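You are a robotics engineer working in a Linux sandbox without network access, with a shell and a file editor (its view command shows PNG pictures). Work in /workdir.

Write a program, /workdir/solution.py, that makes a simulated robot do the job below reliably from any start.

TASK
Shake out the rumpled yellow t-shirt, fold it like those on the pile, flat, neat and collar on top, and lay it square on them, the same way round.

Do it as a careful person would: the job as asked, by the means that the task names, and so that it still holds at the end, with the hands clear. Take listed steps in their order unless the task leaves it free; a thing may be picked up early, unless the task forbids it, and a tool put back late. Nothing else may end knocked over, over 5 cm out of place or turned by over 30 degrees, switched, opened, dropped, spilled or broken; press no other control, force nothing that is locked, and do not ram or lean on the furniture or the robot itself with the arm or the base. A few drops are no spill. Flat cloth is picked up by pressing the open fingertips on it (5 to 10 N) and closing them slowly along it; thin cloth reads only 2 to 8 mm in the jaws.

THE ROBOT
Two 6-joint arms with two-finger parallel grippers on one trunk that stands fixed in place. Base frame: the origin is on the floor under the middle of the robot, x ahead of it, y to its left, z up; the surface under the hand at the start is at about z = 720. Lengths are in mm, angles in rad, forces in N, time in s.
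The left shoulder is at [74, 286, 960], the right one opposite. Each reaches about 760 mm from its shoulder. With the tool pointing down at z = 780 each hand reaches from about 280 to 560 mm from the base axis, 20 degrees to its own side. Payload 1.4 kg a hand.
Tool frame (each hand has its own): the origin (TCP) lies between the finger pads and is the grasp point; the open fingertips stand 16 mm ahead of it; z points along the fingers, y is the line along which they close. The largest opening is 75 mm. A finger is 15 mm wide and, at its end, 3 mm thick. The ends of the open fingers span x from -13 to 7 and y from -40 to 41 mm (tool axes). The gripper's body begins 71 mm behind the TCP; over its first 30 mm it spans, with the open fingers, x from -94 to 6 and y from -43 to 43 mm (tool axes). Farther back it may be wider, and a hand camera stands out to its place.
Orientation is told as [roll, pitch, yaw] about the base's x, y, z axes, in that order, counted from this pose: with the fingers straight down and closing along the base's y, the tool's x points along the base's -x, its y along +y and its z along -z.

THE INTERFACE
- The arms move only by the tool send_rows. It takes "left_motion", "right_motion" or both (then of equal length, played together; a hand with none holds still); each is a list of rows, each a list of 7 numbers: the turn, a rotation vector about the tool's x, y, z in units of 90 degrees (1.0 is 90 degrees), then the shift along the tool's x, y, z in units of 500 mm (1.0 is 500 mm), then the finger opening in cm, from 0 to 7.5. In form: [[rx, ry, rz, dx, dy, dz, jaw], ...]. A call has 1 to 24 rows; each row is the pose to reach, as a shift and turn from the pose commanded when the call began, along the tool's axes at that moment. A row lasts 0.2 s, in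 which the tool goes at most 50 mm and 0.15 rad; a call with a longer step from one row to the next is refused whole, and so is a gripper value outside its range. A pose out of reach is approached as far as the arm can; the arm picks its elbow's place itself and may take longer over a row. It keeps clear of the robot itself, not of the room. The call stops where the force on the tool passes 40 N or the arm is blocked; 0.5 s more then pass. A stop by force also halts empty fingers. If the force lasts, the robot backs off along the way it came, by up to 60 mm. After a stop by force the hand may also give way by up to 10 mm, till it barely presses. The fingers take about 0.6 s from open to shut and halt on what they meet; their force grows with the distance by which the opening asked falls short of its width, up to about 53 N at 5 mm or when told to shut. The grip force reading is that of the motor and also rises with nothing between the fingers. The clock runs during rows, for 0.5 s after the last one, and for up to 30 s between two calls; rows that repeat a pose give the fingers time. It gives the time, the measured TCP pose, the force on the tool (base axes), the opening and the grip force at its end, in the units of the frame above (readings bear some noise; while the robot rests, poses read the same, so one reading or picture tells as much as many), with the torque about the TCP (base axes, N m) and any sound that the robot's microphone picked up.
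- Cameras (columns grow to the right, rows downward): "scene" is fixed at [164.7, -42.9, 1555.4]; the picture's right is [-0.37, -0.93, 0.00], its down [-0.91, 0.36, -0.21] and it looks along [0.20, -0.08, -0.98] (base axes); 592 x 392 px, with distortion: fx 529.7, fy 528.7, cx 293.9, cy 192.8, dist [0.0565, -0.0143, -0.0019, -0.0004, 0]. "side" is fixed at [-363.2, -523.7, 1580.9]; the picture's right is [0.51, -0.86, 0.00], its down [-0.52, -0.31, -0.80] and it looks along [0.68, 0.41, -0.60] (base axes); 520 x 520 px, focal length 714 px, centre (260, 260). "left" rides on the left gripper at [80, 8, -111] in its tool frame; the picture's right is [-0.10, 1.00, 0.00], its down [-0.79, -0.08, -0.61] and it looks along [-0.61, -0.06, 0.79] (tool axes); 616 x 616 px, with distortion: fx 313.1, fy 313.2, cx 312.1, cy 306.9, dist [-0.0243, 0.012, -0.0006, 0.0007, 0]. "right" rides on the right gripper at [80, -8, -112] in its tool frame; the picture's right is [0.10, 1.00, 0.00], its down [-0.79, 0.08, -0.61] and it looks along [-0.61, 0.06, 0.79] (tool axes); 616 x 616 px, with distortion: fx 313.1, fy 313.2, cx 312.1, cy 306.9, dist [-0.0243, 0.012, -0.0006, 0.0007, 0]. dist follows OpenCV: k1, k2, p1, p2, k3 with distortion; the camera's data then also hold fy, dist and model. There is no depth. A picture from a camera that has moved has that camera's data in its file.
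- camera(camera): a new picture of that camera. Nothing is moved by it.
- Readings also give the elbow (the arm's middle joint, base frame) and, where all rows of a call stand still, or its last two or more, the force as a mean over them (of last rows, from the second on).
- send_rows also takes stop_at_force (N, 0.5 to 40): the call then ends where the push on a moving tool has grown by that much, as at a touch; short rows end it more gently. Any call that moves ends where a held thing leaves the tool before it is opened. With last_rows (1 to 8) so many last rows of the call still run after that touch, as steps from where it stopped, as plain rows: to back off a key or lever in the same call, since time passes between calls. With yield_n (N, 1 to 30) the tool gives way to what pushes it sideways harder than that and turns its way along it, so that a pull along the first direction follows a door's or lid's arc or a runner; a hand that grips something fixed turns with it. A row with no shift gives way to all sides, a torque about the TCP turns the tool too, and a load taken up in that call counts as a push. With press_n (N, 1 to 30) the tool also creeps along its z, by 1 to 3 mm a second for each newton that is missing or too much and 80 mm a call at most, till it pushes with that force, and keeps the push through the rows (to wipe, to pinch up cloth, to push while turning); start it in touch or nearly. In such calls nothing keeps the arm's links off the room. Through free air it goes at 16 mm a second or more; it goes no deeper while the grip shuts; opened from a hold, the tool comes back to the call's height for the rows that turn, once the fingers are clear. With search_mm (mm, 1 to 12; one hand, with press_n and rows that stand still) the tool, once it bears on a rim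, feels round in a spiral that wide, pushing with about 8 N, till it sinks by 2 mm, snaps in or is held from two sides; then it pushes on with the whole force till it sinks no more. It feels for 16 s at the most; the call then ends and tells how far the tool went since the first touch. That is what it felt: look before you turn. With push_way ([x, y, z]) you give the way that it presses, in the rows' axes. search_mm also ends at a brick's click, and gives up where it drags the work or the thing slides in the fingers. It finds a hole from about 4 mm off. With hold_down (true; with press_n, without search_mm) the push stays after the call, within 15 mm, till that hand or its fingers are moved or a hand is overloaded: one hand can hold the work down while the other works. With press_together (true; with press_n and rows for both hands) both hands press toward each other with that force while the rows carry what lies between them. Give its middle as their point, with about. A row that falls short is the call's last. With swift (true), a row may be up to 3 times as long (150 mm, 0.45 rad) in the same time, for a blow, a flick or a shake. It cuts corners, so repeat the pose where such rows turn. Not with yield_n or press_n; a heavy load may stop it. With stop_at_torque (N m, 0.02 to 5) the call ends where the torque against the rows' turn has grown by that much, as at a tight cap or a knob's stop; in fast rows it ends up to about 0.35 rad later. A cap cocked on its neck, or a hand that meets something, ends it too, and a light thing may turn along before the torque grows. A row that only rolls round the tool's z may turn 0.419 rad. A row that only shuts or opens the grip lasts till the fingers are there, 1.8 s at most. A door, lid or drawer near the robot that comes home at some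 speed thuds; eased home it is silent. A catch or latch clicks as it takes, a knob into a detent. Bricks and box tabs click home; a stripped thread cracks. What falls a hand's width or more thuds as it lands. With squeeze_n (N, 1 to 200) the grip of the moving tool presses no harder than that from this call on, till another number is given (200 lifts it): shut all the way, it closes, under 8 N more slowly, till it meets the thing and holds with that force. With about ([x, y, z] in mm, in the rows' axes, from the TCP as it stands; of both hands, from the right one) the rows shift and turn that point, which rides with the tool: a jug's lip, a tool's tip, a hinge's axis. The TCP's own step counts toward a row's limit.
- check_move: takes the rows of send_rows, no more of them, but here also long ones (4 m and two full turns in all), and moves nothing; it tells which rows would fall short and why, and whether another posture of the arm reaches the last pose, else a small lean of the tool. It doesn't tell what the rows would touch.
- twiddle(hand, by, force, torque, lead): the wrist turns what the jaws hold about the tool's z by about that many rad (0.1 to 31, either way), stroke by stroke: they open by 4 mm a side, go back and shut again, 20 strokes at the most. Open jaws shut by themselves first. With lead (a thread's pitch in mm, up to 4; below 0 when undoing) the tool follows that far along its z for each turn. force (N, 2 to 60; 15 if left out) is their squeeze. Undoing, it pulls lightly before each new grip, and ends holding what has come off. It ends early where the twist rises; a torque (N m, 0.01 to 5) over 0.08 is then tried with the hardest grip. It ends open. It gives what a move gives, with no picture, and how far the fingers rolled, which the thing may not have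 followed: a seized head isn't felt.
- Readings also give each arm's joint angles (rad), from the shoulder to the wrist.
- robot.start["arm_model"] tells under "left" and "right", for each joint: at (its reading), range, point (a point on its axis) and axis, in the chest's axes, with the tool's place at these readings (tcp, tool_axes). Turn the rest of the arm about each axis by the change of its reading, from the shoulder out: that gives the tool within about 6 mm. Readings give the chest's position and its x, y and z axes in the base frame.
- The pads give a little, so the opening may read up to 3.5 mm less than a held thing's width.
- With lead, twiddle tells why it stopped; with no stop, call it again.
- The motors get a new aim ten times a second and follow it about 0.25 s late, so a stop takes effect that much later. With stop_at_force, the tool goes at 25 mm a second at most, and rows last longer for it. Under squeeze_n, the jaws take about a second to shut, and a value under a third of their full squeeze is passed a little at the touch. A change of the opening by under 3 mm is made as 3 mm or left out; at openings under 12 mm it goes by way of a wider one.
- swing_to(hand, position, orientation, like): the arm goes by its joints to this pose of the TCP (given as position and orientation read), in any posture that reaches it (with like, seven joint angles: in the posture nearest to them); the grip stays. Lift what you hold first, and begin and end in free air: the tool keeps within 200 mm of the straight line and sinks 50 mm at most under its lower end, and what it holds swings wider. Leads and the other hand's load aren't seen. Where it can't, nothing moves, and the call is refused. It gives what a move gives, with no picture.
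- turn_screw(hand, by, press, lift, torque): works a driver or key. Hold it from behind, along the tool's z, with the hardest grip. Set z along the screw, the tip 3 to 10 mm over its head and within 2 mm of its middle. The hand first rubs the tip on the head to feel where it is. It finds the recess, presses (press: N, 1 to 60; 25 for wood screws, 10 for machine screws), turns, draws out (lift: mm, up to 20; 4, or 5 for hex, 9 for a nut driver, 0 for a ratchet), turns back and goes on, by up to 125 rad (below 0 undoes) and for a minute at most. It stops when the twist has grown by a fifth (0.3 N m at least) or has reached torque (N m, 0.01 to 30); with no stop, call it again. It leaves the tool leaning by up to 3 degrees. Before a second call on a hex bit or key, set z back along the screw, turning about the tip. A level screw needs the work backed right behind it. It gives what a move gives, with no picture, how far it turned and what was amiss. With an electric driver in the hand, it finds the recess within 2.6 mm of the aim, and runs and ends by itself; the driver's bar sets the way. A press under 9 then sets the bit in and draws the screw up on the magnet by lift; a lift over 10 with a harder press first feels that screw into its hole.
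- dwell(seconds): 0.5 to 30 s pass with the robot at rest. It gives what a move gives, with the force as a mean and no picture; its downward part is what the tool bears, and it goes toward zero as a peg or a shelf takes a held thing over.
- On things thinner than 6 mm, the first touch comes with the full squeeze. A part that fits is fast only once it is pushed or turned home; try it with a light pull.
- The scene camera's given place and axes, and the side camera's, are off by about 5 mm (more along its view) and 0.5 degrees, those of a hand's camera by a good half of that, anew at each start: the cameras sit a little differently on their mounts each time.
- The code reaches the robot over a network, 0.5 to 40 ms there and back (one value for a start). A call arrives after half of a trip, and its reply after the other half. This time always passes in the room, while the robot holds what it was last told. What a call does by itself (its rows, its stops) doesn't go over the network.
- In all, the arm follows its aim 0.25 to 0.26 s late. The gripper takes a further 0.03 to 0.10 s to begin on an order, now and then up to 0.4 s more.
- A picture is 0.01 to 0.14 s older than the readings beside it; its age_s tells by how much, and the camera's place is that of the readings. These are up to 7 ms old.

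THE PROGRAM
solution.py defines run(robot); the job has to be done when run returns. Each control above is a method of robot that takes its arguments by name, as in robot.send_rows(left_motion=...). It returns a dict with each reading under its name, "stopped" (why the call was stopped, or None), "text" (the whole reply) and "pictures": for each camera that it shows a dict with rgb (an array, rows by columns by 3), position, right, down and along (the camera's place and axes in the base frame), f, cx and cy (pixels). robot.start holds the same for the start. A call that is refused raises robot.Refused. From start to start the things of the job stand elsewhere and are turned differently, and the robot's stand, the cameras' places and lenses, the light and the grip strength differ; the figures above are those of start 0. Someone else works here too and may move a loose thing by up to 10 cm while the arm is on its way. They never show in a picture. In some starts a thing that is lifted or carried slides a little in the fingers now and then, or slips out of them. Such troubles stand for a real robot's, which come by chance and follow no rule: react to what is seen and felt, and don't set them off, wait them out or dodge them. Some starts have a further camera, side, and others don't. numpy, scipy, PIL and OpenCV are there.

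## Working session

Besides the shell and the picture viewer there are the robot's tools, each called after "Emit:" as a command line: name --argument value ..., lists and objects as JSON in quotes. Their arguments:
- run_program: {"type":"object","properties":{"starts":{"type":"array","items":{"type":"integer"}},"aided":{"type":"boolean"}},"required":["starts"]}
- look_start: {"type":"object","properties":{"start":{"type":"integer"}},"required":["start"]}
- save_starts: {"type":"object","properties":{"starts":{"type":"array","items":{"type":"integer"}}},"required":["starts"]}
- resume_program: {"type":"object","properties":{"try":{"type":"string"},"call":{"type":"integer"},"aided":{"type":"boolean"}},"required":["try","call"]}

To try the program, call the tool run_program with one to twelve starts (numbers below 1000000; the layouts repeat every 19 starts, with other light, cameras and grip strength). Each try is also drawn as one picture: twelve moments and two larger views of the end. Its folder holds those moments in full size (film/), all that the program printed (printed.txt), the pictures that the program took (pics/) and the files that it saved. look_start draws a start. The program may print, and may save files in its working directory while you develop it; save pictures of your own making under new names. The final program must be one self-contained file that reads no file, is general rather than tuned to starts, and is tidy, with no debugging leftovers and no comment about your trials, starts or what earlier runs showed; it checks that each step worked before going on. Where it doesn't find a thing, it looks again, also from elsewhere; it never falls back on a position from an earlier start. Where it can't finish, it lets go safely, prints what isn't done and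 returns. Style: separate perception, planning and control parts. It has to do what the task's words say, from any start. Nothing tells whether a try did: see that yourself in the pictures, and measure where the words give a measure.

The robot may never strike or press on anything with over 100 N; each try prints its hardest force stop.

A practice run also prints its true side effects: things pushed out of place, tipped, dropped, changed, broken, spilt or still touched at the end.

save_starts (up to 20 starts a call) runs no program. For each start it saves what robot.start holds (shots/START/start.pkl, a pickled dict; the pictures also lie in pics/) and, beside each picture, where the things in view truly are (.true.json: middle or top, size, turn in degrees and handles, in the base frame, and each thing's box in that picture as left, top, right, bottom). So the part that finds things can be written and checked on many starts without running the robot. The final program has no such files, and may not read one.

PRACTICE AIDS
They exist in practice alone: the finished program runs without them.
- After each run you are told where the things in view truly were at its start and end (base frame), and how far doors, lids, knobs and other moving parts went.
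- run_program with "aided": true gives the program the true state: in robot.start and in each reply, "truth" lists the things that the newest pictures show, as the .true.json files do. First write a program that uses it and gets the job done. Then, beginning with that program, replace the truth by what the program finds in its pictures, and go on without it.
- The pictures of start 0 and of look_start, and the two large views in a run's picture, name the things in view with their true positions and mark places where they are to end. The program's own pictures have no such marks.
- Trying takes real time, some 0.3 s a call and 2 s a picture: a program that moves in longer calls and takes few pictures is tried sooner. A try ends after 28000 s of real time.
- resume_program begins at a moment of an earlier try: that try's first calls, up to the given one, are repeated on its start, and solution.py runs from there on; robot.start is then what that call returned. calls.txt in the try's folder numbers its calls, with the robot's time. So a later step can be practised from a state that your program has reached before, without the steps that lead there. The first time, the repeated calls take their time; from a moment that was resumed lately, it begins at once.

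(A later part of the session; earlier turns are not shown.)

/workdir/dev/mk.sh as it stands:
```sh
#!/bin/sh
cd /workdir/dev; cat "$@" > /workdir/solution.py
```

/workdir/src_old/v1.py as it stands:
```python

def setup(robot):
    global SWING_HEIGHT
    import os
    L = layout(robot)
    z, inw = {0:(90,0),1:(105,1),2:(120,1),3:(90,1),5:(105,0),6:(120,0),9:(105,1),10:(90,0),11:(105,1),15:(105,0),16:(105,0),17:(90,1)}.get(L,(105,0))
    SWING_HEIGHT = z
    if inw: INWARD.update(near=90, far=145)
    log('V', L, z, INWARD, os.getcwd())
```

View /workdir/m1.png

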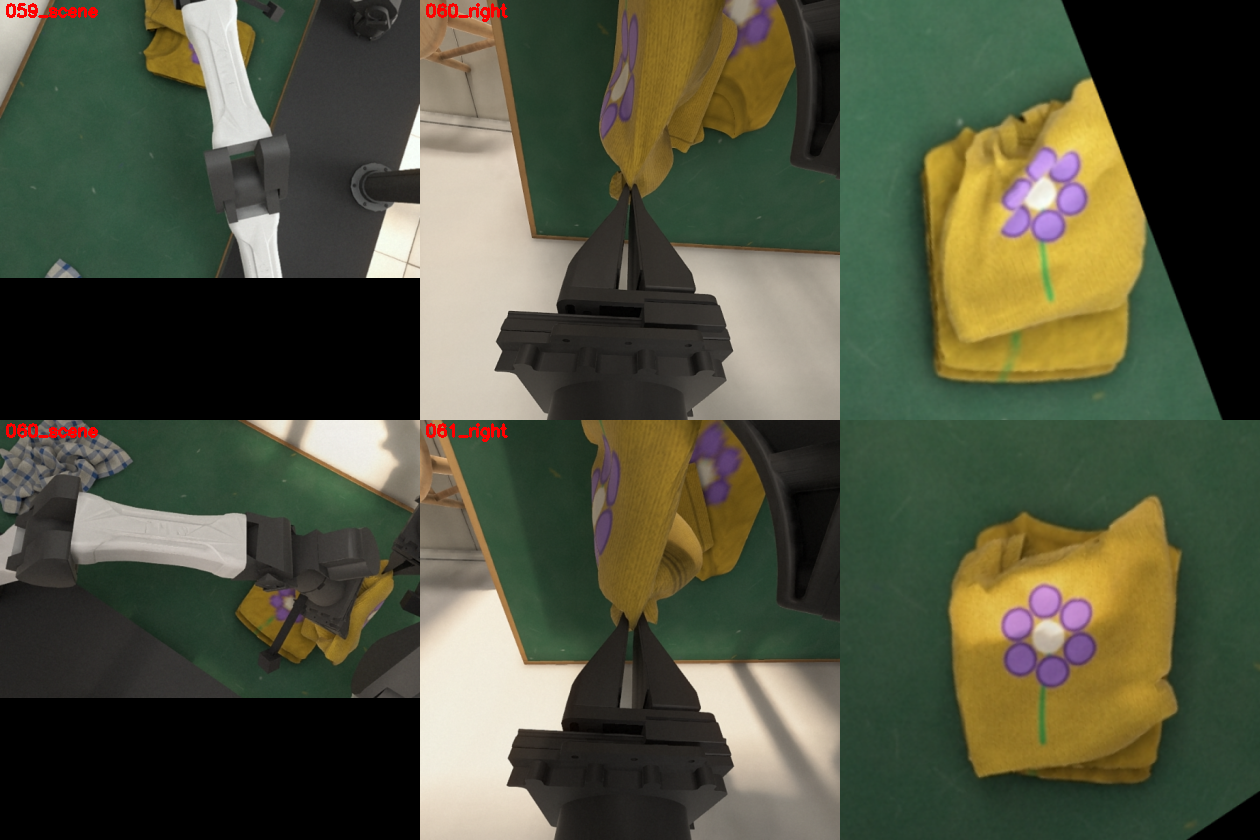

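```bash
cd /workdir/src; wc -l *.py; cat mk.sh; cat a_head.py b_see.py
```

```text
   66 a_head.py
  180 b_see.py
  110 c_reach.py
  145 d_arms.py
  191 e_job.py
   50 fake.py
    6 v1.py
   24 x1.py
   51 x2.py
   19 x3.py
   76 z_dev.py
  918 total
#!/bin/bash
cd /workdir/src; cat a_head.py b_see.py c_reach.py d_arms.py e_job.py "$@" > /workdir/solution.py; python3 -m pyflakes /workdir/solution.py 2>/dev/null | head; python3 -m py_compile /workdir/solution.py && wc -l /workdir/solution.py
"""Fold the yellow t-shirt like those on the pile and lay it square on them.

The shirt is shaken out and laid front up, collar away from the robot. Both
sides are folded under along their length. The pile is slid within reach of
both hands, the strip is taken at its half line and drawn over the pile's far
edge, which turns the hem half under, and the pile is slid back to its place.

Lengths are in mm and angles in degrees unless noted. On the shirt, u runs from
the hem to the collar and v from the centre line to the left.
"""
import cv2
import numpy as np
from scipy import ndimage, optimize
from scipy.spatial.transform import Rotation

TABLE_Z = 720
HANDS = ("left", "right")
SIDE = {"left": 1, "right": -1}

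# The garment's pattern in (u, v), and the pile of two folded ones.
HALF_BODY = [(0, 166.5), (257, 167), (408, 145), (440, 63), (451, 55), (437, 20)]
BODY = np.array(HALF_BODY + [(u, -v) for u, v in reversed(HALF_BODY)])
SLEEVE_ROOM = np.array([(190, 140), (190, 300), (480, 300), (480, 120), (410, 120)], float)
FLOWER_U = 309
NECK_U = 436
PILE_LENGTH, PILE_WIDTH, PILE_HEIGHT = 229, 189, 42
PACKET_HEIGHT = 60
PILE_CORNERS = np.array([(u, side * v, height) for u, v in ((-113, 80), (-106, 86), (86, 94), (103, 55))
                         for side in (1, -1) for height in (8, 36)], float)


class Failed(Exception):
    """A step did not work."""


def heading(yaw):
    return np.array([np.cos(np.radians(yaw)), np.sin(np.radians(yaw))])


def bearing(vector):
    return np.degrees(np.arctan2(vector[1], vector[0]))


def wrapped(angle):
    return (angle + 180) % 360 - 180


class Frame:
    """A place and a direction on the table."""

    def __init__(self, x, y, yaw):
        self.origin, self.yaw = np.array([x, y], float), wrapped(yaw)
        self.axes = np.array([heading(yaw), heading(yaw + 90)])

    def at(self, u, v=0):
        return self.place((u, v))

    def place(self, uv):
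        return self.origin + np.asarray(uv, float) @ self.axes

    def local(self, xy):
        return (np.asarray(xy, float) - self.origin) @ self.axes.T

    def moved(self, u, v=0, turn=0):
        return Frame(*self.at(u, v), self.yaw + turn)


# ---------------------------------------------------------------- perception

CELL = 2.0
MAP_CORNER = np.array([100.0, -720.0])
MAP_XY = MAP_CORNER + CELL * np.stack(np.mgrid[:400, :720], -1)


def project(picture, points):
    """Pixel places of points in the base frame; -10 where the camera cannot see them."""
    rays = points - np.asarray(picture["position"])
    depth = np.maximum(rays @ picture["along"], 1e-3)
    x, y = rays @ picture["right"] / depth, rays @ picture["down"] / depth
    k1, k2, p1, p2, k3 = picture.get("dist", np.zeros(5))
    r2 = x * x + y * y
    radial = 1 + k1 * r2 + k2 * r2 ** 2 + k3 * r2 ** 3
    column = (x * radial + 2 * p1 * x * y + p2 * (r2 + 2 * x * x)) * picture["f"] + picture["cx"]
    row = (y * radial + 2 * p2 * x * y + p1 * (r2 + 2 * y * y)) * picture.get("fy", picture["f"]) + picture["cy"]
    return np.where((r2 < 2.2)[..., None], np.stack([column, row], -1), -10).astype(np.float32)


def opened(mask, size):
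    return cv2.morphologyEx(mask.astype(np.uint8), cv2.MORPH_OPEN, np.ones((size, size))) > 0


def raster(polygon):
    """The map cells inside a polygon on the table."""
    cells = np.round((polygon - MAP_CORNER)[:, ::-1] / CELL * 16).astype(np.int32)
    return cv2.fillPoly(np.zeros(MAP_XY.shape[:2], np.uint8), [cells], 1, shift=4) > 0


class TopView:
    """A picture drawn onto the table's plane and sorted into shirt cloth, flower print and bare table.

    In the first clear_rows of the picture, no part of the robot can hide the cloth.
    """

    def __init__(self, picture, clear_rows=0):
        self.eye = np.asarray(picture["position"], float)
        pixels = project(picture, np.dstack([MAP_XY, np.full(MAP_XY.shape[:2], TABLE_Z + 3.0)]))
        smooth = cv2.GaussianBlur(picture["rgb"].astype(np.float32), (0, 0), 0.7)
        self.rgb = cv2.remap(smooth, pixels[..., 0], pixels[..., 1], cv2.INTER_LINEAR)
        r, g, b = self.rgb.transpose(2, 0, 1)
        yellow = (r > 0.93 * g) & (g > 0.55 * r) & ((g - b > 0.36 * g + 6) | ((g > 240) & (g - b > 22)))
        yellow = opened(yellow, 3)
        purple = opened((b > 1.15 * g + 8) & (r > 1.04 * g + 3), 2)
        self.flower = purple & (ndimage.distance_transform_edt(~yellow) * CELL < 45)
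        self.cloth = ndimage.binary_fill_holes(ndimage.binary_closing(yellow | self.flower, iterations=2))
        self.table = opened((g > 1.14 * r + 3) & (g > 0.95 * b), 2) & ~self.cloth
        clear = (pixels > 2).all(-1) & (pixels[..., 0] < smooth.shape[1] - 3) & (pixels[..., 1] < clear_rows)
        self.bare = self.table | (clear & ~self.cloth)
        self.patches, count = ndimage.label(opened(self.cloth, 5))
        self.areas = np.bincount(self.patches.ravel(), minlength=count + 1) * CELL ** 2
        self.areas[0] = 0

    def apparent(self, xy, height):
        """Where a point this high over the table shows on the map."""
        return self.eye[:2] + (xy - self.eye[:2]) / (1 - height / (self.eye[2] - TABLE_Z))

    def points(self, mask, height=0):
        """The places of the masked cells, taken to be this high over the table."""
        return self.eye[:2] + (MAP_XY[mask] - self.eye[:2]) * (1 - height / (self.eye[2] - TABLE_Z))

    def large_patches(self):
        return [self.patches == label for label in np.nonzero(self.areas > 4000)[0]]

    def patch_near(self, xy):
        patches = self.large_patches()
        if not patches:
            raise Failed("no yellow cloth is in view")
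        return min(patches, key=lambda patch: np.linalg.norm(MAP_XY[patch] - xy, axis=1).min())

    def fit(self, cloth, shape, guess, steps, penalty=lambda p: 0, rim=0.0):
        """The parameters at which shape(parameters) has most cloth inside its edge and most table outside."""
        signs = self.bare.astype(np.float32) - cloth

        def cost(parameters):
            polygon = shape(parameters)
            wider = polygon + rim * (polygon - polygon.mean(0))
            return 2 * signs[raster(polygon)].sum() - signs[raster(wider)].sum() + penalty(parameters)

        for scale in (1, 0.4, 0.4):
            simplex = np.vstack([guess, guess + scale * np.diag(steps)])
            guess = optimize.minimize(cost, guess, method="Nelder-Mead",
                                      options=dict(initial_simplex=simplex, xatol=0.3, fatol=2, maxfev=300)).x
        return guess

    def misfit(self, cloth, polygon):
        """The share of a polygon's area on which the picture disagrees with it."""
        inside = raster(polygon)
        wrong = opened(inside & self.bare, 3).sum() + opened(cloth & ~inside, 3).sum()
        return wrong / inside.sum()


def convex(points):
    return cv2.convexHull(points.astype(np.float32))[:, 0].astype(float)


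def silhouette(view, pile, corners=PILE_CORNERS):
    return convex(view.apparent(pile.place(corners[:, :2]), corners[:, 2:]))


def cloth_beside(view, pile):
    """The largest piece of cloth that is not part of the pile."""
    gap = ndimage.distance_transform_edt(~raster(silhouette(view, pile))) * CELL
    pieces = [patch & (gap > 25) if (patch & (gap == 0)).sum() > 200 else patch for patch in view.large_patches()]
    labels, _ = ndimage.label(opened(np.any(pieces + [gap < 0], 0), 5))
    areas = np.bincount(labels.ravel())[1:] * CELL ** 2
    if areas.max(initial=0) < 8000:
        raise Failed("the shirt was not found")
    return labels == 1 + areas.argmax()


def fit_pile(view, cloth, corners=PILE_CORNERS, expected=None):
    """The frame of the pile's middle, the misfit, and the share of the pile that is in view."""
    def shape(p):
        return silhouette(view, Frame(*p), corners)

    guess = np.r_[view.points(cloth, PILE_HEIGHT / 2).mean(0), 0] if expected is None else np.r_[expected.origin, expected.yaw]
    best = view.fit(cloth, shape, guess, (25, 25, 10), rim=0.3)
    inside = raster(shape(best))
    near = ndimage.binary_dilation(inside, iterations=12)
    return Frame(*best), view.misfit(cloth & near, shape(best)), (inside & cloth).sum() / inside.sum()


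def flower_place(view, cloth, height=3):
    """The middle of the flower print, or None if too little of it shows."""
    petals = view.flower & cloth
    return view.points(petals, height).mean(0) if petals.sum() * CELL ** 2 > 1000 else None


class Lie:
    """How the shirt's body lies, front up: spread out, or with its hem half turned under."""

    def __init__(self, view, cloth, flower, halved):
        def frame(p):
            return Frame(*p[:3]).moved(-FLOWER_U)

        def shape(p):
            return view.apparent(frame(p).place(np.maximum(BODY, (p[3] * halved, -np.inf))), 6 * halved)

        guess = np.r_[flower, 0 if halved else bearing(flower - view.points(cloth).mean(0)), 205]
        best = view.fit(cloth, shape, guess, (12, 12, 8, 15), lambda p: 2 * np.sum((p[:2] - flower) ** 2))
        self.halved, self.frame, self.near_edge = halved, frame(best), best[3] * halved
        sleeves = np.any([raster(self.frame.place(SLEEVE_ROOM * (1, side))) for side in (1, -1)], 0)
        self.misfit, self.flower = view.misfit(cloth & ~sleeves, shape(best)), self.frame.local(flower)


def read_lie(view, cloth):
    """The stage of folding that explains the picture, or None if the shirt is rumpled."""
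    flower = flower_place(view, cloth, 8)
    if flower is None:
        return None
    lies = [Lie(view, cloth, flower, halved) for halved in (False, True)]
    lies = [lie for lie in lies if lie.misfit < 0.08 and (not lie.halved or 170 < lie.near_edge < 240)]
    return min(lies, key=lambda lie: lie.misfit, default=None)


class Packet:
    """The folded shirt on the pile, measured in the pile's frame."""

    def __init__(self, view, cloth, pile):
        uv = pile.local(view.points(opened(cloth, 3), PACKET_HEIGHT))
        self.corners = np.vstack([PILE_CORNERS, np.insert(convex(uv), 2, PACKET_HEIGHT, axis=1)])
        self.low, self.high = uv.min(0), uv.max(0)
        flower = flower_place(view, cloth, PACKET_HEIGHT + 6)
        self.flower = None if flower is None else pile.local(flower)
        self.sides = [(uv[part, 1].max(), uv[part, 1].min()) for part in (uv[:, 0] < -60, np.abs(uv[:, 0]) < 30, uv[:, 0] > 50)]


def table_edge(view):
    """The x of the table's near edge, or of the nearest part of it that is in view."""
    columns = view.table.any(0)
    return np.percentile(MAP_XY[view.table.argmax(0)[columns], 0, 0], 15) - 12


def has_moved(cloth, now):
    """Whether cloth that was seen before shows as bare table now."""
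    return opened(cloth & now.table, 4).sum() > 0.025 * cloth.sum()
```

```bash
cd /workdir/src; cat c_reach.py d_arms.py
```

```text
# ------------------------------------------------------- planning: hand poses
# A hand's pose is told by its fingertips' place, its yaw and its lean, which is
# a vector in degrees that points the way the wrist is tipped from upright.

FINGERS_DOWN = np.diag([-1.0, 1.0, -1.0])
TIP_AHEAD = 16
HAND_HULL = np.array([[100, 0, -112], [100, 0, -150], [-94, 43, -87], [-94, -43, -87],
                      [6, 43, -87], [6, -43, -87], [-90, 0, -200], [0, 0, -200]], float)
LEAN_STEPS = np.array(sorted(np.mgrid[-90:91:2, -90:91:2].reshape(2, -1).T.tolist(), key=lambda l: np.hypot(*l)), float)


def attitude(yaw, lean):
    lean = np.radians(lean)
    tilt = Rotation.from_rotvec(np.stack([-lean[..., 1], lean[..., 0], 0 * lean[..., 0]], -1))
    return tilt.as_matrix() @ Rotation.from_euler("z", yaw, degrees=True).as_matrix() @ FINGERS_DOWN


def yaw_and_lean(axes):
    up = -axes[:, 2]
    out = np.hypot(*up[:2])
    lean = np.degrees(np.arctan2(out, up[2])) * up[:2] / max(out, 1e-9)
    upright = (attitude(0, lean) @ FINGERS_DOWN).T @ axes @ FINGERS_DOWN
    return bearing(upright[:2, 0]), lean


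def arm_margin(hand, tip, axes):
    """How far inside its reach and joint ranges the arm is, and the roll of its wrist (rad)."""
    upper_arm, forearm = 264, 252.2
    x, z = axes[..., :, 0], axes[..., :, 2]
    wrist = tip - 182.3 * z - 44 * x - [60, SIDE[hand] * 300, 960]
    radius = np.hypot(wrist[..., 0], wrist[..., 1])
    outward = wrist * [1, 1, 0] / radius[..., None]
    z_outward = (z * outward).sum(-1)
    pitch = np.arctan2(z_outward, z[..., 2]) % (2 * np.pi)
    out, up = radius - 20 - 74 * np.sin(pitch), wrist[..., 2] - 74 * np.cos(pitch)
    span = np.hypot(out, up)
    elbow = np.arccos(np.clip((span ** 2 - upper_arm ** 2 - forearm ** 2) / (2 * upper_arm * forearm), -1, 1))
    shoulder = np.arctan2(out, up) - np.arctan2(forearm * np.sin(elbow), upper_arm + forearm * np.cos(elbow))
    bend = pitch - shoulder - elbow - 0.24
    unrolled = outward * np.cos(pitch)[..., None] - np.sin(pitch)[..., None] * [0, 0, 1]
    roll = np.arctan2((np.cross(unrolled, x) * z).sum(-1), (unrolled * x).sum(-1))
    joints = np.minimum.reduce([1.47 - np.abs(bend), 2.75 - elbow, shoulder + 1.45, 1.95 - shoulder,
                                np.hypot(z_outward, z[..., 2]) - 0.2])
    return np.minimum(506 - span, 200 * joints), roll


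def pose_margin(hand, tip, axes):
    """Positive where the arm reaches the pose and the hand is clear of the table and the robot's base."""
    hull = tip + np.einsum("...ij,kj->...ki", axes, HAND_HULL)
    clear = np.minimum(hull[..., 2] - TABLE_Z - 18, np.maximum(hull[..., 0] - 167, hull[..., 2] - 885)).min(-1)
    return np.minimum(arm_margin(hand, tip, axes)[0], clear)


def feasible_lean(hand, tip, yaw, lean, level=False):
    """The lean nearest to the wished one that can be reached; with level, both fingertips stay equally high."""
    lean = np.array(lean, float)
    if pose_margin(hand, tip, attitude(yaw, lean)) >= 0:
        return lean
    leans = lean + (np.outer(sorted(range(-90, 91), key=abs), heading(yaw)) if level else LEAN_STEPS)
    leans = leans[np.hypot(*leans.T) < 85]
    margins = pose_margin(hand, tip, attitude(yaw, leans))
    return leans[np.argmax(np.minimum(margins, 0))]


def tool_pose(hand, tip, yaw, lean):
    """The TCP and the tool's axes, with the roll kept within the wrist's range."""
    axes = attitude(yaw, lean)
    for _ in range(3):
        roll = arm_margin(hand, tip, axes)[1]
        axes = axes @ Rotation.from_euler("z", np.clip(roll, -1.97, 1.97) - roll).as_matrix()
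    return tip - TIP_AHEAD * axes[:, 2], axes


def turn_between(first, second):
    return Rotation.from_matrix(second @ first.T).as_rotvec()


def plan_poses(starts, ways, step, level):
    """Tool poses that lead each hand from its (tip, yaw, lean) through its way points, in step with the other."""
    poses = {hand: [] for hand in ways}
    for goals in zip(*ways.values()):
        ends = {hand: (tip, yaw, feasible_lean(hand, tip, yaw, lean, level)) for hand, (tip, yaw, lean) in zip(ways, goals)}
        count = 1
        for hand, end in ends.items():
            shift = np.linalg.norm(tool_pose(hand, *starts[hand])[0] - tool_pose(hand, *end)[0])
            turn = np.hypot(end[1] - starts[hand][1], np.linalg.norm(end[2] - starts[hand][2]))
            count = max(count, int(np.ceil(max(shift / step, turn / 8))))
        for hand, end in ends.items():
            for share in np.arange(1, count) / count:
                tip, yaw, lean = (a + share * (b - a) for a, b in zip(starts[hand], end))
                poses[hand].append(tool_pose(hand, tip, yaw, feasible_lean(hand, tip, yaw, lean)))
            poses[hand].append(tool_pose(hand, *end))
        starts = ends
    return poses


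def subdivided(starts, poses):
    """The same poses, with more put in wherever a step is too long for one row."""
    rows = {hand: [] for hand in poses}
    for goals in zip(*poses.values()):
        steps = {hand: (p - starts[hand][0], turn_between(starts[hand][1], axes)) for hand, (p, axes) in zip(poses, goals)}
        count = max(int(max(np.linalg.norm(shift) / 49.5, np.linalg.norm(turn) / 0.148)) + 1 for shift, turn in steps.values())
        for hand, (shift, turn) in steps.items():
            p, axes = starts[hand]
            rows[hand] += [(p + share * shift, Rotation.from_rotvec(share * turn).as_matrix() @ axes)
                           for share in np.arange(1, count + 1) / count]
        starts = dict(zip(poses, goals))
    return rows


# ------------------------------------------------------------------- control

CLOTH_WIDTH = 1.2
ROWS_AHEAD_OF_FINGERS = 240


def point(xy, height):
    return np.r_[xy, TABLE_Z + height]


class Arms:
    """Both arms: remembers what was commanded and turns planned poses into rows."""

    def __init__(self, robot):
        self.robot, self.reply = robot, robot.start
        self.command = {hand: self.measured(hand) for hand in HANDS}
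        self.jaw = {hand: min(self.width(hand), 75) * (self.width(hand) > 14) for hand in HANDS}
        self.holding = set()

    def measured(self, hand):
        axes = Rotation.from_euler("xyz", self.reply[hand + "_orientation"]).as_matrix() @ FINGERS_DOWN
        return np.array(self.reply[hand + "_position"], float), axes

    def width(self, hand):
        return self.reply[hand + "_grip_width"]

    def state(self, hand):
        """The commanded (tip, yaw, lean)."""
        tcp, axes = self.command[hand]
        return (tcp + TIP_AHEAD * axes[:, 2], *yaw_and_lean(axes))

    def tip(self, hand):
        """Where the fingertips are read to be."""
        tcp, axes = self.measured(hand)
        return tcp + TIP_AHEAD * axes[:, 2]

    def look(self, camera="scene"):
        return TopView(self.robot.camera(camera=camera)["pictures"][camera], ROWS_AHEAD_OF_FINGERS * (camera in HANDS))

    def rows(self, hand, poses):
        tcp, axes = self.command[hand]
        return [np.r_[Rotation.from_matrix(axes.T @ turned).as_rotvec() / (np.pi / 2),
                      axes.T @ (place - tcp) / 500, self.jaw[hand] / 10].tolist() for place, turned in poses]

    def can_reach(self, hand, tip, yaw, lean):
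        poses = [tool_pose(hand, place, yaw, feasible_lean(hand, place, yaw, lean, True)) for place in (tip + [0, 0, 45], tip)]
        return "short" not in self.robot.check_move(**{hand + "_motion": self.rows(hand, poses)})["text"]

    def play(self, poses, **options):
        """Runs through the poses; fails if the arms are stopped, end far off or lose the cloth."""
        if not options.get("swift"):
            poses = subdivided(self.command, poses)
        for first in range(0, len(next(iter(poses.values()))), 24):
            part = {hand: poses[hand][first:first + 24] for hand in poses}
            self.reply = self.robot.send_rows(**{hand + "_motion": self.rows(hand, part[hand]) for hand in part}, **options)
            lagging = [hand for hand in part if np.linalg.norm(self.measured(hand)[0] - part[hand][-1][0]) > 35]
            for hand in part:
                cut_short = self.reply["stopped"] or "short" in self.reply["text"] or hand in lagging
                self.command[hand] = self.measured(hand) if cut_short else part[hand][-1]
            if any(self.width(hand) < CLOTH_WIDTH / 2 for hand in self.holding):
                raise Failed("the cloth slipped from the fingers")
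            if self.reply["stopped"]:
                raise Failed(f"the arms were stopped: {self.reply['stopped']}")
            if lagging and "press_n" not in options:
                raise Failed(f"the {lagging[0]} hand did not get to its place")

    def move(self, ways, step=48, level=False, pause=0):
        """Leads each hand through its list of (tip, yaw, lean), step mm to the row."""
        poses = plan_poses({hand: self.state(hand) for hand in ways}, ways, step, level)
        self.play({hand: poses[hand] + poses[hand][-1:] * pause for hand in poses})

    def shifted(self, hand, *shifts):
        """Way points at these shifts from where the hand is, turned as it is."""
        tip, yaw, lean = self.state(hand)
        return [(tip + shift, yaw, lean) for shift in shifts]

    def set_jaws(self, hands, opening):
        self.jaw.update({hand: opening for hand in hands})
        self.holding -= set(hands)
        self.play({hand: [self.command[hand]] for hand in hands})

    def press(self, hand, force):
        """Lowers the hand until it bears on what is under it."""
        down = (self.command[hand][1].T @ [0, 0, -1]).tolist()
        for _ in range(3):
            self.play({hand: [self.command[hand]] * 4}, press_n=force, push_way=down)
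            if self.reply[hand + "_wrist_force"][2] > 0.4 * force:
                return

    def rise(self, hand, height):
        """Lifts the hand after a press, and takes over the height that the press has left it at."""
        tcp, axes = self.command[hand]
        self.play({hand: [(tcp + [0, 0, height * share], axes) for share in (1 / 3, 2 / 3, 1)]})
        tcp, axes = self.command[hand]
        self.command[hand] = (np.r_[tcp[:2], self.measured(hand)[0][2] + 2], axes)

    def hover(self, hand, xy, yaw, lean=(0, 0), opening=50, height=4):
        """Brings the open hand over a place where it is to pinch."""
        self.jaw[hand] = opening
        lean = feasible_lean(hand, point(xy, height), yaw, lean, level=True)
        self.move({hand: [(point(xy, height + 45), yaw, lean)]})

    def pinch(self, hand, xy, yaw, lean=(0, 0), opening=50, height=4, retreat=(0, 0)):
        """Presses the open fingertips on the cloth, closes them and lifts a little; each new try is further by retreat."""
        for attempt in range(3):
            place = xy + attempt * np.asarray(retreat)
            if self.jaw[hand] != opening or np.linalg.norm(self.state(hand)[0] - point(place, height + 45)) > 3:
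                self.hover(hand, place, yaw, lean, opening, height)
            self.move({hand: [(point(place, height), yaw, lean)]}, step=25, level=True)
            self.press(hand, 10)
            self.set_jaws([hand], 0)
            self.rise(hand, 24)
            if self.width(hand) > CLOTH_WIDTH:
                self.holding.add(hand)
                return
            self.set_jaws([hand], opening)
        raise Failed(f"the {hand} hand could not pinch the cloth")

    def let_go(self, hands, way_out):
        """Opens, draws the fingers out of the cloth along way_out and parks."""
        self.set_jaws(hands, 30)
        out = np.asarray(way_out)
        self.move({hand: self.shifted(hand, np.r_[14 * out, 10], np.r_[18 * out + [0, 8 * SIDE[hand]], 80]) + [parked(hand)]
                   for hand in hands})

    def park(self, hands=HANDS):
        """Takes the hands up and aside, out of the scene camera's view of the work."""
        away = [hand for hand in hands if np.linalg.norm(self.state(hand)[0] - parked(hand)[0]) > 20]
        if away:
            self.move({hand: self.shifted(hand, [0, 0, max(0, 840 - self.state(hand)[0][2])]) + [parked(hand)] for hand in away})

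    def withdraw(self):
        """Lets go of whatever is held, low over the table, and parks one hand after the other."""
        held, self.holding = [hand for hand in HANDS if hand in self.holding], set()
        if held:
            self.move({hand: self.shifted(hand, [0, 0, min(0, TABLE_Z + 90 - self.state(hand)[0][2])]) for hand in held}, step=35)
        self.set_jaws(HANDS, 50)
        for hand in sorted(HANDS, key=lambda hand: -self.state(hand)[0][0]):
            self.park([hand])


def parked(hand):
    return np.array([330.0, 420 * SIDE[hand], 885]), 20 * SIDE[hand], (0, 0)
```

```bash
cd /workdir/src; cat e_job.py; cat z_dev.py v1.py; cat fake.py
```

```text
# ---------------------------------------------------------- planning: the job

HALF_LINE_U, HALF_LINE_V = 206, 140
HALVED_AT = Frame(305, 60, 0)
CREASE_V = 82
NEAR_INSET, FAR_U = 58, 385
LIFT = 310
TRAIL = [(20, 225), (-100, 200), (-97, 168)]
PILE_GAP = 150
LAY_BACK = [(-55, 147), (-5, 102), (32, 52), (64, 26)]
PUSH_LEAN, PUSH_HEIGHT = 4, 14


def next_stretch(pile, goal, way):
    """The pile's frame after the next push, and how far from the middle of its side to push it."""
    ahead, aside = goal.origin - pile.origin
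    stretches = np.ceil(abs(aside) / 135)
    aside /= stretches
    ahead = np.clip(ahead / max(stretches - 0.6, 1), -0.7 * abs(aside), 0.7 * abs(aside))
    turn = np.clip(wrapped(goal.yaw - pile.yaw), -0.1 * abs(aside), 0.1 * abs(aside))
    end = Frame(*(pile.origin + (ahead, aside)), pile.yaw + turn)
    du, dv = pile.moved(0, 0, turn / 2).local(end.origin)
    return end, np.clip((way * 80 ** 2 * np.radians(turn) - PILE_WIDTH / 2 * du) / abs(dv), -60, 60)


class Job:
    def __init__(self, robot):
        self.arms = Arms(robot)
        self.home = self.pile = None
        self.pile_corners = PILE_CORNERS

    # Looking

    def find_pile(self):
        """Looks for the pile with the right hand's camera, from one place after another."""
        near = [] if self.pile is None else [self.pile.origin + [-40, -30]]
        for xy in near + [(330, -420), (330, -280), (420, -520), (450, -330), (330, -120)]:
            self.arms.move({"right": [(point(xy, 165), -20, (0, 0))]})
            view = self.arms.look("right")
            fits = [(*fit_pile(view, patch), flower_place(view, patch, PILE_HEIGHT)) for patch in view.large_patches()]
            piles = [pile for pile, misfit, seen, flower in fits if misfit < 0.1 and seen > 0.4 and abs(pile.yaw) < 35
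                     and flower is not None and np.linalg.norm(pile.local(flower)) < 45]
            if piles:
                self.pile = min(piles, key=lambda pile: pile.origin[1])
                return
        raise Failed("the pile was not found")

    def see_shirt(self):
        """The scene's view with the hands aside, and the shirt's cloth in it."""
        self.arms.park()
        view = self.arms.look()
        return view, cloth_beside(view, self.pile)

    def approach(self, cloth, hand, *where, **how):
        """Brings a hand over its pinch; tells whether the shirt still lies as it was seen."""
        self.arms.hover(hand, *where, **how)
        return not has_moved(cloth, self.arms.look())

    # Folding

    def shake_and_halve(self, lie, cloth):
        """Lifts the shirt by its half line, shakes it out and lays it down with the hem half under."""
        arms, line = self.arms, lie.frame.moved(HALF_LINE_U)
        where = {hand: (line.at(0, SIDE[hand] * HALF_LINE_V), line.yaw - 90 * SIDE[hand]) for hand in HANDS}
        if not self.approach(cloth, "left", *where["left"], opening=45):
            return
        for hand in HANDS:
            arms.pinch(hand, *where[hand], opening=45, retreat=-5 * SIDE[hand] * line.axes[1])
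        spread = np.linalg.norm(arms.state("left")[0] - arms.state("right")[0]) / 2 + 3

        def carry(stages, step):
            arms.move({hand: [(point(frame.at(0, SIDE[hand] * spread), height), frame.yaw - 90 * SIDE[hand], (0, 0))
                              for frame, height in stages] for hand in HANDS}, step=step)

        out = Frame(640, HALVED_AT.origin[1], 0)
        shake = [(out.moved(-110), 310), (out.moved(-130), 275)] * 3
        carry([(line, 120), (Frame(max(line.origin[0], 460), line.origin[1], 0), 275)] + shake + [(out, 270)], 45)
        carry([(out.moved(-30), 215), (out.moved(-170), 90), (out.moved(-250), 35), (HALVED_AT, 18)], 35)
        arms.let_go(HANDS, (-1, 0))

    def take_crease(self, shirt, near_edge, side, base):
        """Pinches both ends of a side's fold line, the near one with the left hand; returns the (u, v) that are held."""
        arms = self.arms
        arms.pinch("left", shirt.at(near_edge + NEAR_INSET, side * CREASE_V), shirt.yaw, opening=52, height=base + 8,
                   retreat=7 * shirt.axes[0])
        arms.move({"left": [(point(arms.state("left")[0][:2], base + 22), shirt.yaw, (-12, 40))]}, step=30)
        arms.pinch("right", shirt.at(FAR_U, side * CREASE_V), shirt.yaw, (8, 0), opening=52, height=base + 8)
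        return {hand: shirt.local(arms.state(hand)[0][:2]) for hand in HANDS}

    def carry_crease(self, grips, stages, step):
        """Moves the held fold line through stages of (shirt frame, height)."""
        leans = {"left": (-12, 42), "right": (8, -4)}
        self.arms.move({hand: [(point(shirt.place(grips[hand]), height), shirt.yaw, leans[hand]) for shirt, height in stages]
                        for hand in HANDS}, step=step)

    def release_crease(self, shirt, side):
        arms, outward = self.arms, side * shirt.axes[1]
        for hand in ("right", "left"):
            tip, yaw, lean = arms.state(hand)
            arms.let_go([hand], outward)

    def on_pile(self, lie):
        """The shirt's frame when it lies square on the pile."""
        return self.pile.moved(-(lie.near_edge + 446) / 2)

    def fold_onto_pile(self, lie):
        """Lifts the shirt by its left fold line, trails the right side onto the pile and lays the rest back over it."""
        shirt, goal = lie.frame, self.on_pile(lie)
        grips = self.take_crease(shirt, lie.near_edge, 1, 0)

        def over_pile(stages):
            return [(goal.moved(0, v - CREASE_V), PILE_HEIGHT + height) for v, height in stages]

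        self.carry_crease(grips, [(shirt.moved(0, -40), 120), (shirt.moved(0, -130), 270), (shirt.moved(0, -170), LIFT)]
                          + over_pile(TRAIL), 35)
        self.arms.look(); self.arms.look("right")
        self.carry_crease(grips, over_pile(LAY_BACK), 25)
        self.release_crease(goal, 1)

    # Sliding the pile

    def pushing_pose(self, pile, way, offset, gap, height):
        """The right hand's pose beside the pile, for a push to the left (way 1) or right (way -1)."""
        return (point(pile.at(offset, -way * (PILE_WIDTH / 2 + gap)), height), pile.yaw - 93 * way,
                -way * PUSH_LEAN * pile.axes[1])

    def sight_pile(self, way):
        """Measures the pile from close by, with the hand over the side on which it pushes."""
        for _ in range(3):
            self.arms.move({"right": [self.pushing_pose(self.pile, way, 0, 22, 95)]})
            view = self.arms.look("right")
            pile, misfit, seen = fit_pile(view, view.patch_near(self.pile.origin), self.pile_corners, self.pile)
            if misfit > 0.35 or seen < 0.12:
                raise Failed("the pile was not seen from close by")
            off, self.pile = np.linalg.norm(pile.origin - self.pile.origin), pile
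            if off < 35:
                return

    def slide_pile(self, goal):
        """Pushes the pile sideways to the goal by its lower shirt, and measures it after each stretch."""
        arms, way = self.arms, int(np.sign(goal.origin[1] - self.pile.origin[1]))
        arms.jaw["right"] = 75
        for _ in range(6):
            self.sight_pile(way)
            self.home = self.home or self.pile
            if way * (goal.origin[1] - self.pile.origin[1]) < 18:
                return
            end, offset = next_stretch(self.pile, goal, way)
            arms.move({"right": [self.pushing_pose(self.pile, way, offset, 22, z) for z in (70, PUSH_HEIGHT)]}, step=40)
            arms.move({"right": [self.pushing_pose(pile, way, offset, 0, PUSH_HEIGHT) for pile in (self.pile, end)]}, step=20)
            self.pile = end
            arms.move({"right": [self.pushing_pose(end, way, offset, 22, z) for z in (PUSH_HEIGHT, 70)]}, step=40)
        raise Failed("the pile does not slide")

    def fetch_pile(self, lie):
        """Slides the pile up to the shirt, where both hands reach it."""
        self.slide_pile(Frame(*lie.frame.at(325, -PILE_GAP - PILE_WIDTH / 2), 0))

    def return_pile(self):
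        """Slides the pile back to where it stood."""
        self.slide_pile(self.home)
        if np.linalg.norm(self.pile.origin - self.home.origin) > 40:
            raise Failed("the pile is not back in its place")

    # The whole

    def do(self):
        self.arms.park()
        self.find_pile()
        view, cloth = self.see_shirt()
        self.shake_and_halve(read_lie(view, cloth), cloth)
        lie = read_lie(*self.see_shirt())
        if lie is None or not lie.halved:
            raise Failed("not halved")
        self.fetch_pile(lie)
        lie = read_lie(*self.see_shirt()) or lie
        self.fold_onto_pile(lie)
        view = self.arms.look()
        self.pile_corners = Packet(view, view.patch_near(self.pile.origin), self.pile).corners
        self.return_pile()
        self.arms.park()


def run(robot):
    job = Job(robot)
    try:
        job.do()
    except Failed as trouble:
        print("Not done:", trouble)
        job.arms.withdraw()


# ======================= development harness (not part of the final program)
import builtins, time, traceback, functools
_log = open('log.txt', 'w'); _T0 = time.time(); _N = [0]; _STEP = ['start']
def log(*a):
    s = ' '.join(' '.join(str(x) for x in a).replace('. ', ' ').replace('.]', ']').split()).replace('[ ', '[')
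    builtins.print(s, file=_log); _log.flush()
def print(*a): builtins.print(*a); log('PRINT', *a)
Frame.__repr__ = lambda s: f'F({s.origin[0]:.0f},{s.origin[1]:.0f},{s.yaw:.1f})'
if 'Lie' in globals(): Lie.__repr__ = lambda s: f'Lie{int(s.halved)} {s.frame} e{s.near_edge:.0f} m{s.misfit:.3f} fl{s.flower.round()}'
class _Robot:
    def __init__(s, r): s._r = r; s.start = r.start; s.Refused = r.Refused
    def __getattr__(s, k):
        f = getattr(s._r, k)
        def g(**a):
            r = f(**a); _N[0] += 1
            if k == 'camera':
                t = r.get('truth') or []
                sh = [x for x in t if x['name'] == 'yellow t-shirt']; pl = [x for x in t if x['name'].startswith('folded')]
                log('PIC', _N[0], a['camera'], _STEP[-1], *(str([v for q, v in x.items() if q in ('centre', 'top_z', 'own_corners', 'neck', 'yaw')]).replace('.0', '').replace(', ', ',') for x in sh + pl))
            elif k == 'check_move':
                if 'short' in r['text']: log('  chk', r['text'][:140])
            else:
                ex = [l for l in r['text'].split('\n') if not l.startswith(('left_', 'right_', 'chest', 'time', 'left joints', 'right joints', 'stops so far'))]
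                if ex: log('  !', _N[0], *([np.round(r[h+'_wrist_force']) for h in HANDS] if r.get('stopped') else []), ' '.join(ex).replace('hand out of reach, approached as far as the arm can', '')[:200])
            return r
        return g
def _say(s, tag, hs=HANDS):
    l = s.reply; o = f"  [{_N[0]}] t={l['time']:.0f} {tag}"
    for h in hs:
        c, y, ln = s.state(h)
        o += f" |{h[0]} {s.tip(h).round()} y{y:.0f} l{ln.round()} d{(s.tip(h)-c).round()} F{np.round(l[h+'_wrist_force'])} w{l[h+'_grip_width']} {l[h+'_finger_force']:.0f}"
    log(o)
def _after(cls, name, fn):
    f = getattr(cls, name)
    def g(s, *a, **k):
        r = f(s, *a, **k); fn(s, r, *a, **k); return r
    setattr(cls, name, g)
_after(Arms, 'press', lambda s, r, h, *a: _say(s, 'press', [h]))
_after(Arms, 'rise', lambda s, r, h, *a: _say(s, 'rose', [h]))
_after(Arms, 'move', lambda s, r, ways, **k: _say(s, 'mv') if len(ways) == 2 and s.holding else None)
def _step(name):
    f = getattr(Job, name)
    def g(s, *a, **k):
        _STEP.append(name); log('>', _N[0], name, *[x for x in a if not isinstance(x, (np.ndarray, TopView, dict, list))], 'real', round(time.time() - _T0))
        try: return f(s, *a, **k)
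        except Failed as e: log('FAILED', name, e); raise
        finally: _STEP.pop()
    setattr(Job, name, g)
for _n in list(vars(Job)):
    if not _n.startswith('_') and _n not in ('pushing_pose', 'carry_fold_line', 'approach', 'advance', 'do', 'take', 'fold_line', 'sight_pile', 'release_crease', 'carry', 'on_pile', 'carry_crease', 'take_crease'): _step(_n)
def _logged(name, fmt):
    f = globals()[name]
    def g(*a, **k):
        r = f(*a, **k); log('  =', name, fmt(r)); return r
    globals()[name] = g
_logged('fit_pile', lambda r: f'{r[0]} m{r[1]:.3f} s{r[2]:.2f}'); _logged('read_lie', str); _logged('has_moved', str)
_P = Packet.__init__
def _pi(s, *a): _P(s, *a); log('  = packet', s.low.round(), s.high.round(), 'fl', s.flower if s.flower is None else s.flower.round(), 'sides', np.round(s.sides).tolist())
Packet.__init__ = _pi
_after(Arms, 'move', lambda s, r, ways, **k: _say(s, 'push', ['right']) if _STEP[-1] == 'slide_pile' and k.get('step') == 20 else None)
LAY = {(190,-64):0,(190,5):1,(197,-12):2,(203,20):3,(225,-43):4,(204,-15):5,(165,18):6,(171,-31):7,(234,-80):8,(205,-45):9,(170,10):10,(323,-92):11,(153,-40):12,(184,60):13,(162,-78):14,(165,61):15,(315,48):16,(228,99):17}
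def layout(robot):
    t = [x for x in robot.start.get('truth', []) if x['name'] == 'yellow t-shirt']
    if not t: return -1
    c = np.mean(t[0]['own_corners'][:2], 0)[:2]; k = min(LAY, key=lambda k: np.hypot(*(c - k)))
    return LAY[k] if np.hypot(*(c - k)) < 4 else 18
_run = run
def run(robot):
    if 'setup' in globals(): setup(robot)
    try: _run(_Robot(robot))
    except Exception: log(traceback.format_exc()); raise
    r = _Robot(robot); _STEP.append('end')
    for c in robot.start['pictures']:
        if c in ('scene', 'side'): r.camera(camera=c)

def setup(robot):
    import os
    s = int(os.getcwd().split('_start')[-1])
    globals().update(VARS.get(s, {})); log('V', s, VARS.get(s))
VARS = {165: dict(), 166: dict(), 167: dict(TRAIL=[(20, 225), (-120, 190), (-105, 165)]), 168: dict(TRAIL=[(20, 225), (-120, 190), (-105, 165)]), 171: dict(TRAIL=[(40, 250), (-70, 230), (-100, 170)]), 172: dict(NEAR_INSET=48)}
import sys,os,pickle,numpy as np,cv2
os.makedirs('/tmp/fk_start1',exist_ok=True);os.chdir('/tmp/fk_start1')
G={};exec(open('/workdir/solution.py').read(),G);globals().update({k:G[k] for k in('Frame','Rotation','FINGERS_DOWN','BODY','HANDS')})
class R:
    class Refused(Exception):pass
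    def __init__(s,hem=(190,-64,-2),pile=(371,-488,0)):
        s.start=pickle.load(open('/workdir/shots/0/start.pkl','rb'));s.st=dict(s.start);s.shirt=Frame(*hem);s.folds=0;s.pile=Frame(*pile);s.held={};s.rel=0;s.on=False
    def pose(s,h):return np.array(s.st[h+'_position'],float),Rotation.from_euler('xyz',s.st[h+'_orientation']).as_matrix()@FINGERS_DOWN
    def check_move(s,**k):return dict(text='every row is in reach')
    def dwell(s,**k):return dict(s.st)
    def send_rows(s,**k):
        n=0
        for h in HANDS:
            rows=k.get(h+'_motion')
            if not rows:continue
            assert 1<=len(rows)<=24 and (n in(0,len(rows)));n=len(rows);p,Q=s.pose(h);pp,QQ=p,Q;m=3 if k.get('swift') else 1
            for r in rows:
                assert 0<=r[6]<=7.5
                a=p+Q@np.array(r[3:6])*500;A=Q@Rotation.from_rotvec(np.array(r[:3])*np.pi/2).as_matrix()
                assert np.linalg.norm(a-pp)<=50*m and Rotation.from_matrix(A@QQ.T).magnitude()<=.15*m,(a,pp)
                t=a+16*A[:,2];mg=G['pose_margin'](h,t,A)
                if mg<-6:print('margin',h,t.round(),round(float(mg)))
                if h=='right' and t[2]<745 and r[6]>7:
                    u,v=s.pile.local(t[:2])
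                    if abs(u)<115 and abs(v)<94:s.pile=Frame(*(s.pile.origin+(a-pp)[:2]),0)
                pp,QQ=a,A
            s.st[h+'_position']=list(a);s.st[h+'_orientation']=list(Rotation.from_matrix(A@FINGERS_DOWN).as_euler('xyz'))
            if r[6]==0:s.held.setdefault(h,t)
            elif h in s.held:
                t0=s.held.pop(h);s.rel+=1
                if s.rel%2==0:
                    s.folds+=1;s.shirt=Frame(88,60,0);s.on=s.folds>1
            s.st[h+'_grip_width']=r[6]*10 or 3.5;s.st[h+'_wrist_force']=[0,0,8 if 'press_n' in k else 0]
        s.st['time']+=.2*n+.5;s.st.update(stopped=None,text='time: 1');return dict(s.st)
    def camera(s,camera):
        c=dict(s.start['pictures'][camera]);c['dist']=np.zeros(5)
        if camera in HANDS:
            p,Q=s.pose(camera);c.update(position=p+Q@[80,-8,-112],right=Q@[.1,1,0],down=Q@[-.79,.08,-.61],along=Q@[-.61,.06,.79])
        H,W=c['rgb'].shape[:2];im=np.zeros((H,W,3),np.uint8);im[:]=(50,110,75)
        def poly(P,z,col):
            P=np.vstack([np.linspace(a,b,8) for a,b in zip(P,np.roll(P,-1,0))]);q=G['project'](c,np.c_[P,np.full(len(P),720+z)]);q=q[q[:,0]!=-10]
            if len(q)>2:cv2.fillPoly(im,[q.round().astype(np.int32)],col)
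        def fl(p,z):poly(p+38*np.c_[np.cos(np.arange(12)*.52),np.sin(np.arange(12)*.52)],z,(170,110,200))
        Yc=(200,160,40)
        if not s.on:poly(s.shirt.place(np.maximum(BODY,(205*s.folds,-999))),3,Yc);fl(s.shirt.at(309),3)
        for z in range(8,60 if s.on else 40,7):poly(s.pile.place([(-114,94),(92,94),(112,55),(112,-55),(92,-94),(-114,-94)]),z,Yc)
        fl(s.pile.at(-10),z);c['rgb']=im
        return dict(s.st,pictures={camera:c})
if __name__=='__main__':
    r=R(*eval(sys.argv[1])) if len(sys.argv)>1 else R();G['run'](r);print(r.pile,r.st['time'])
```

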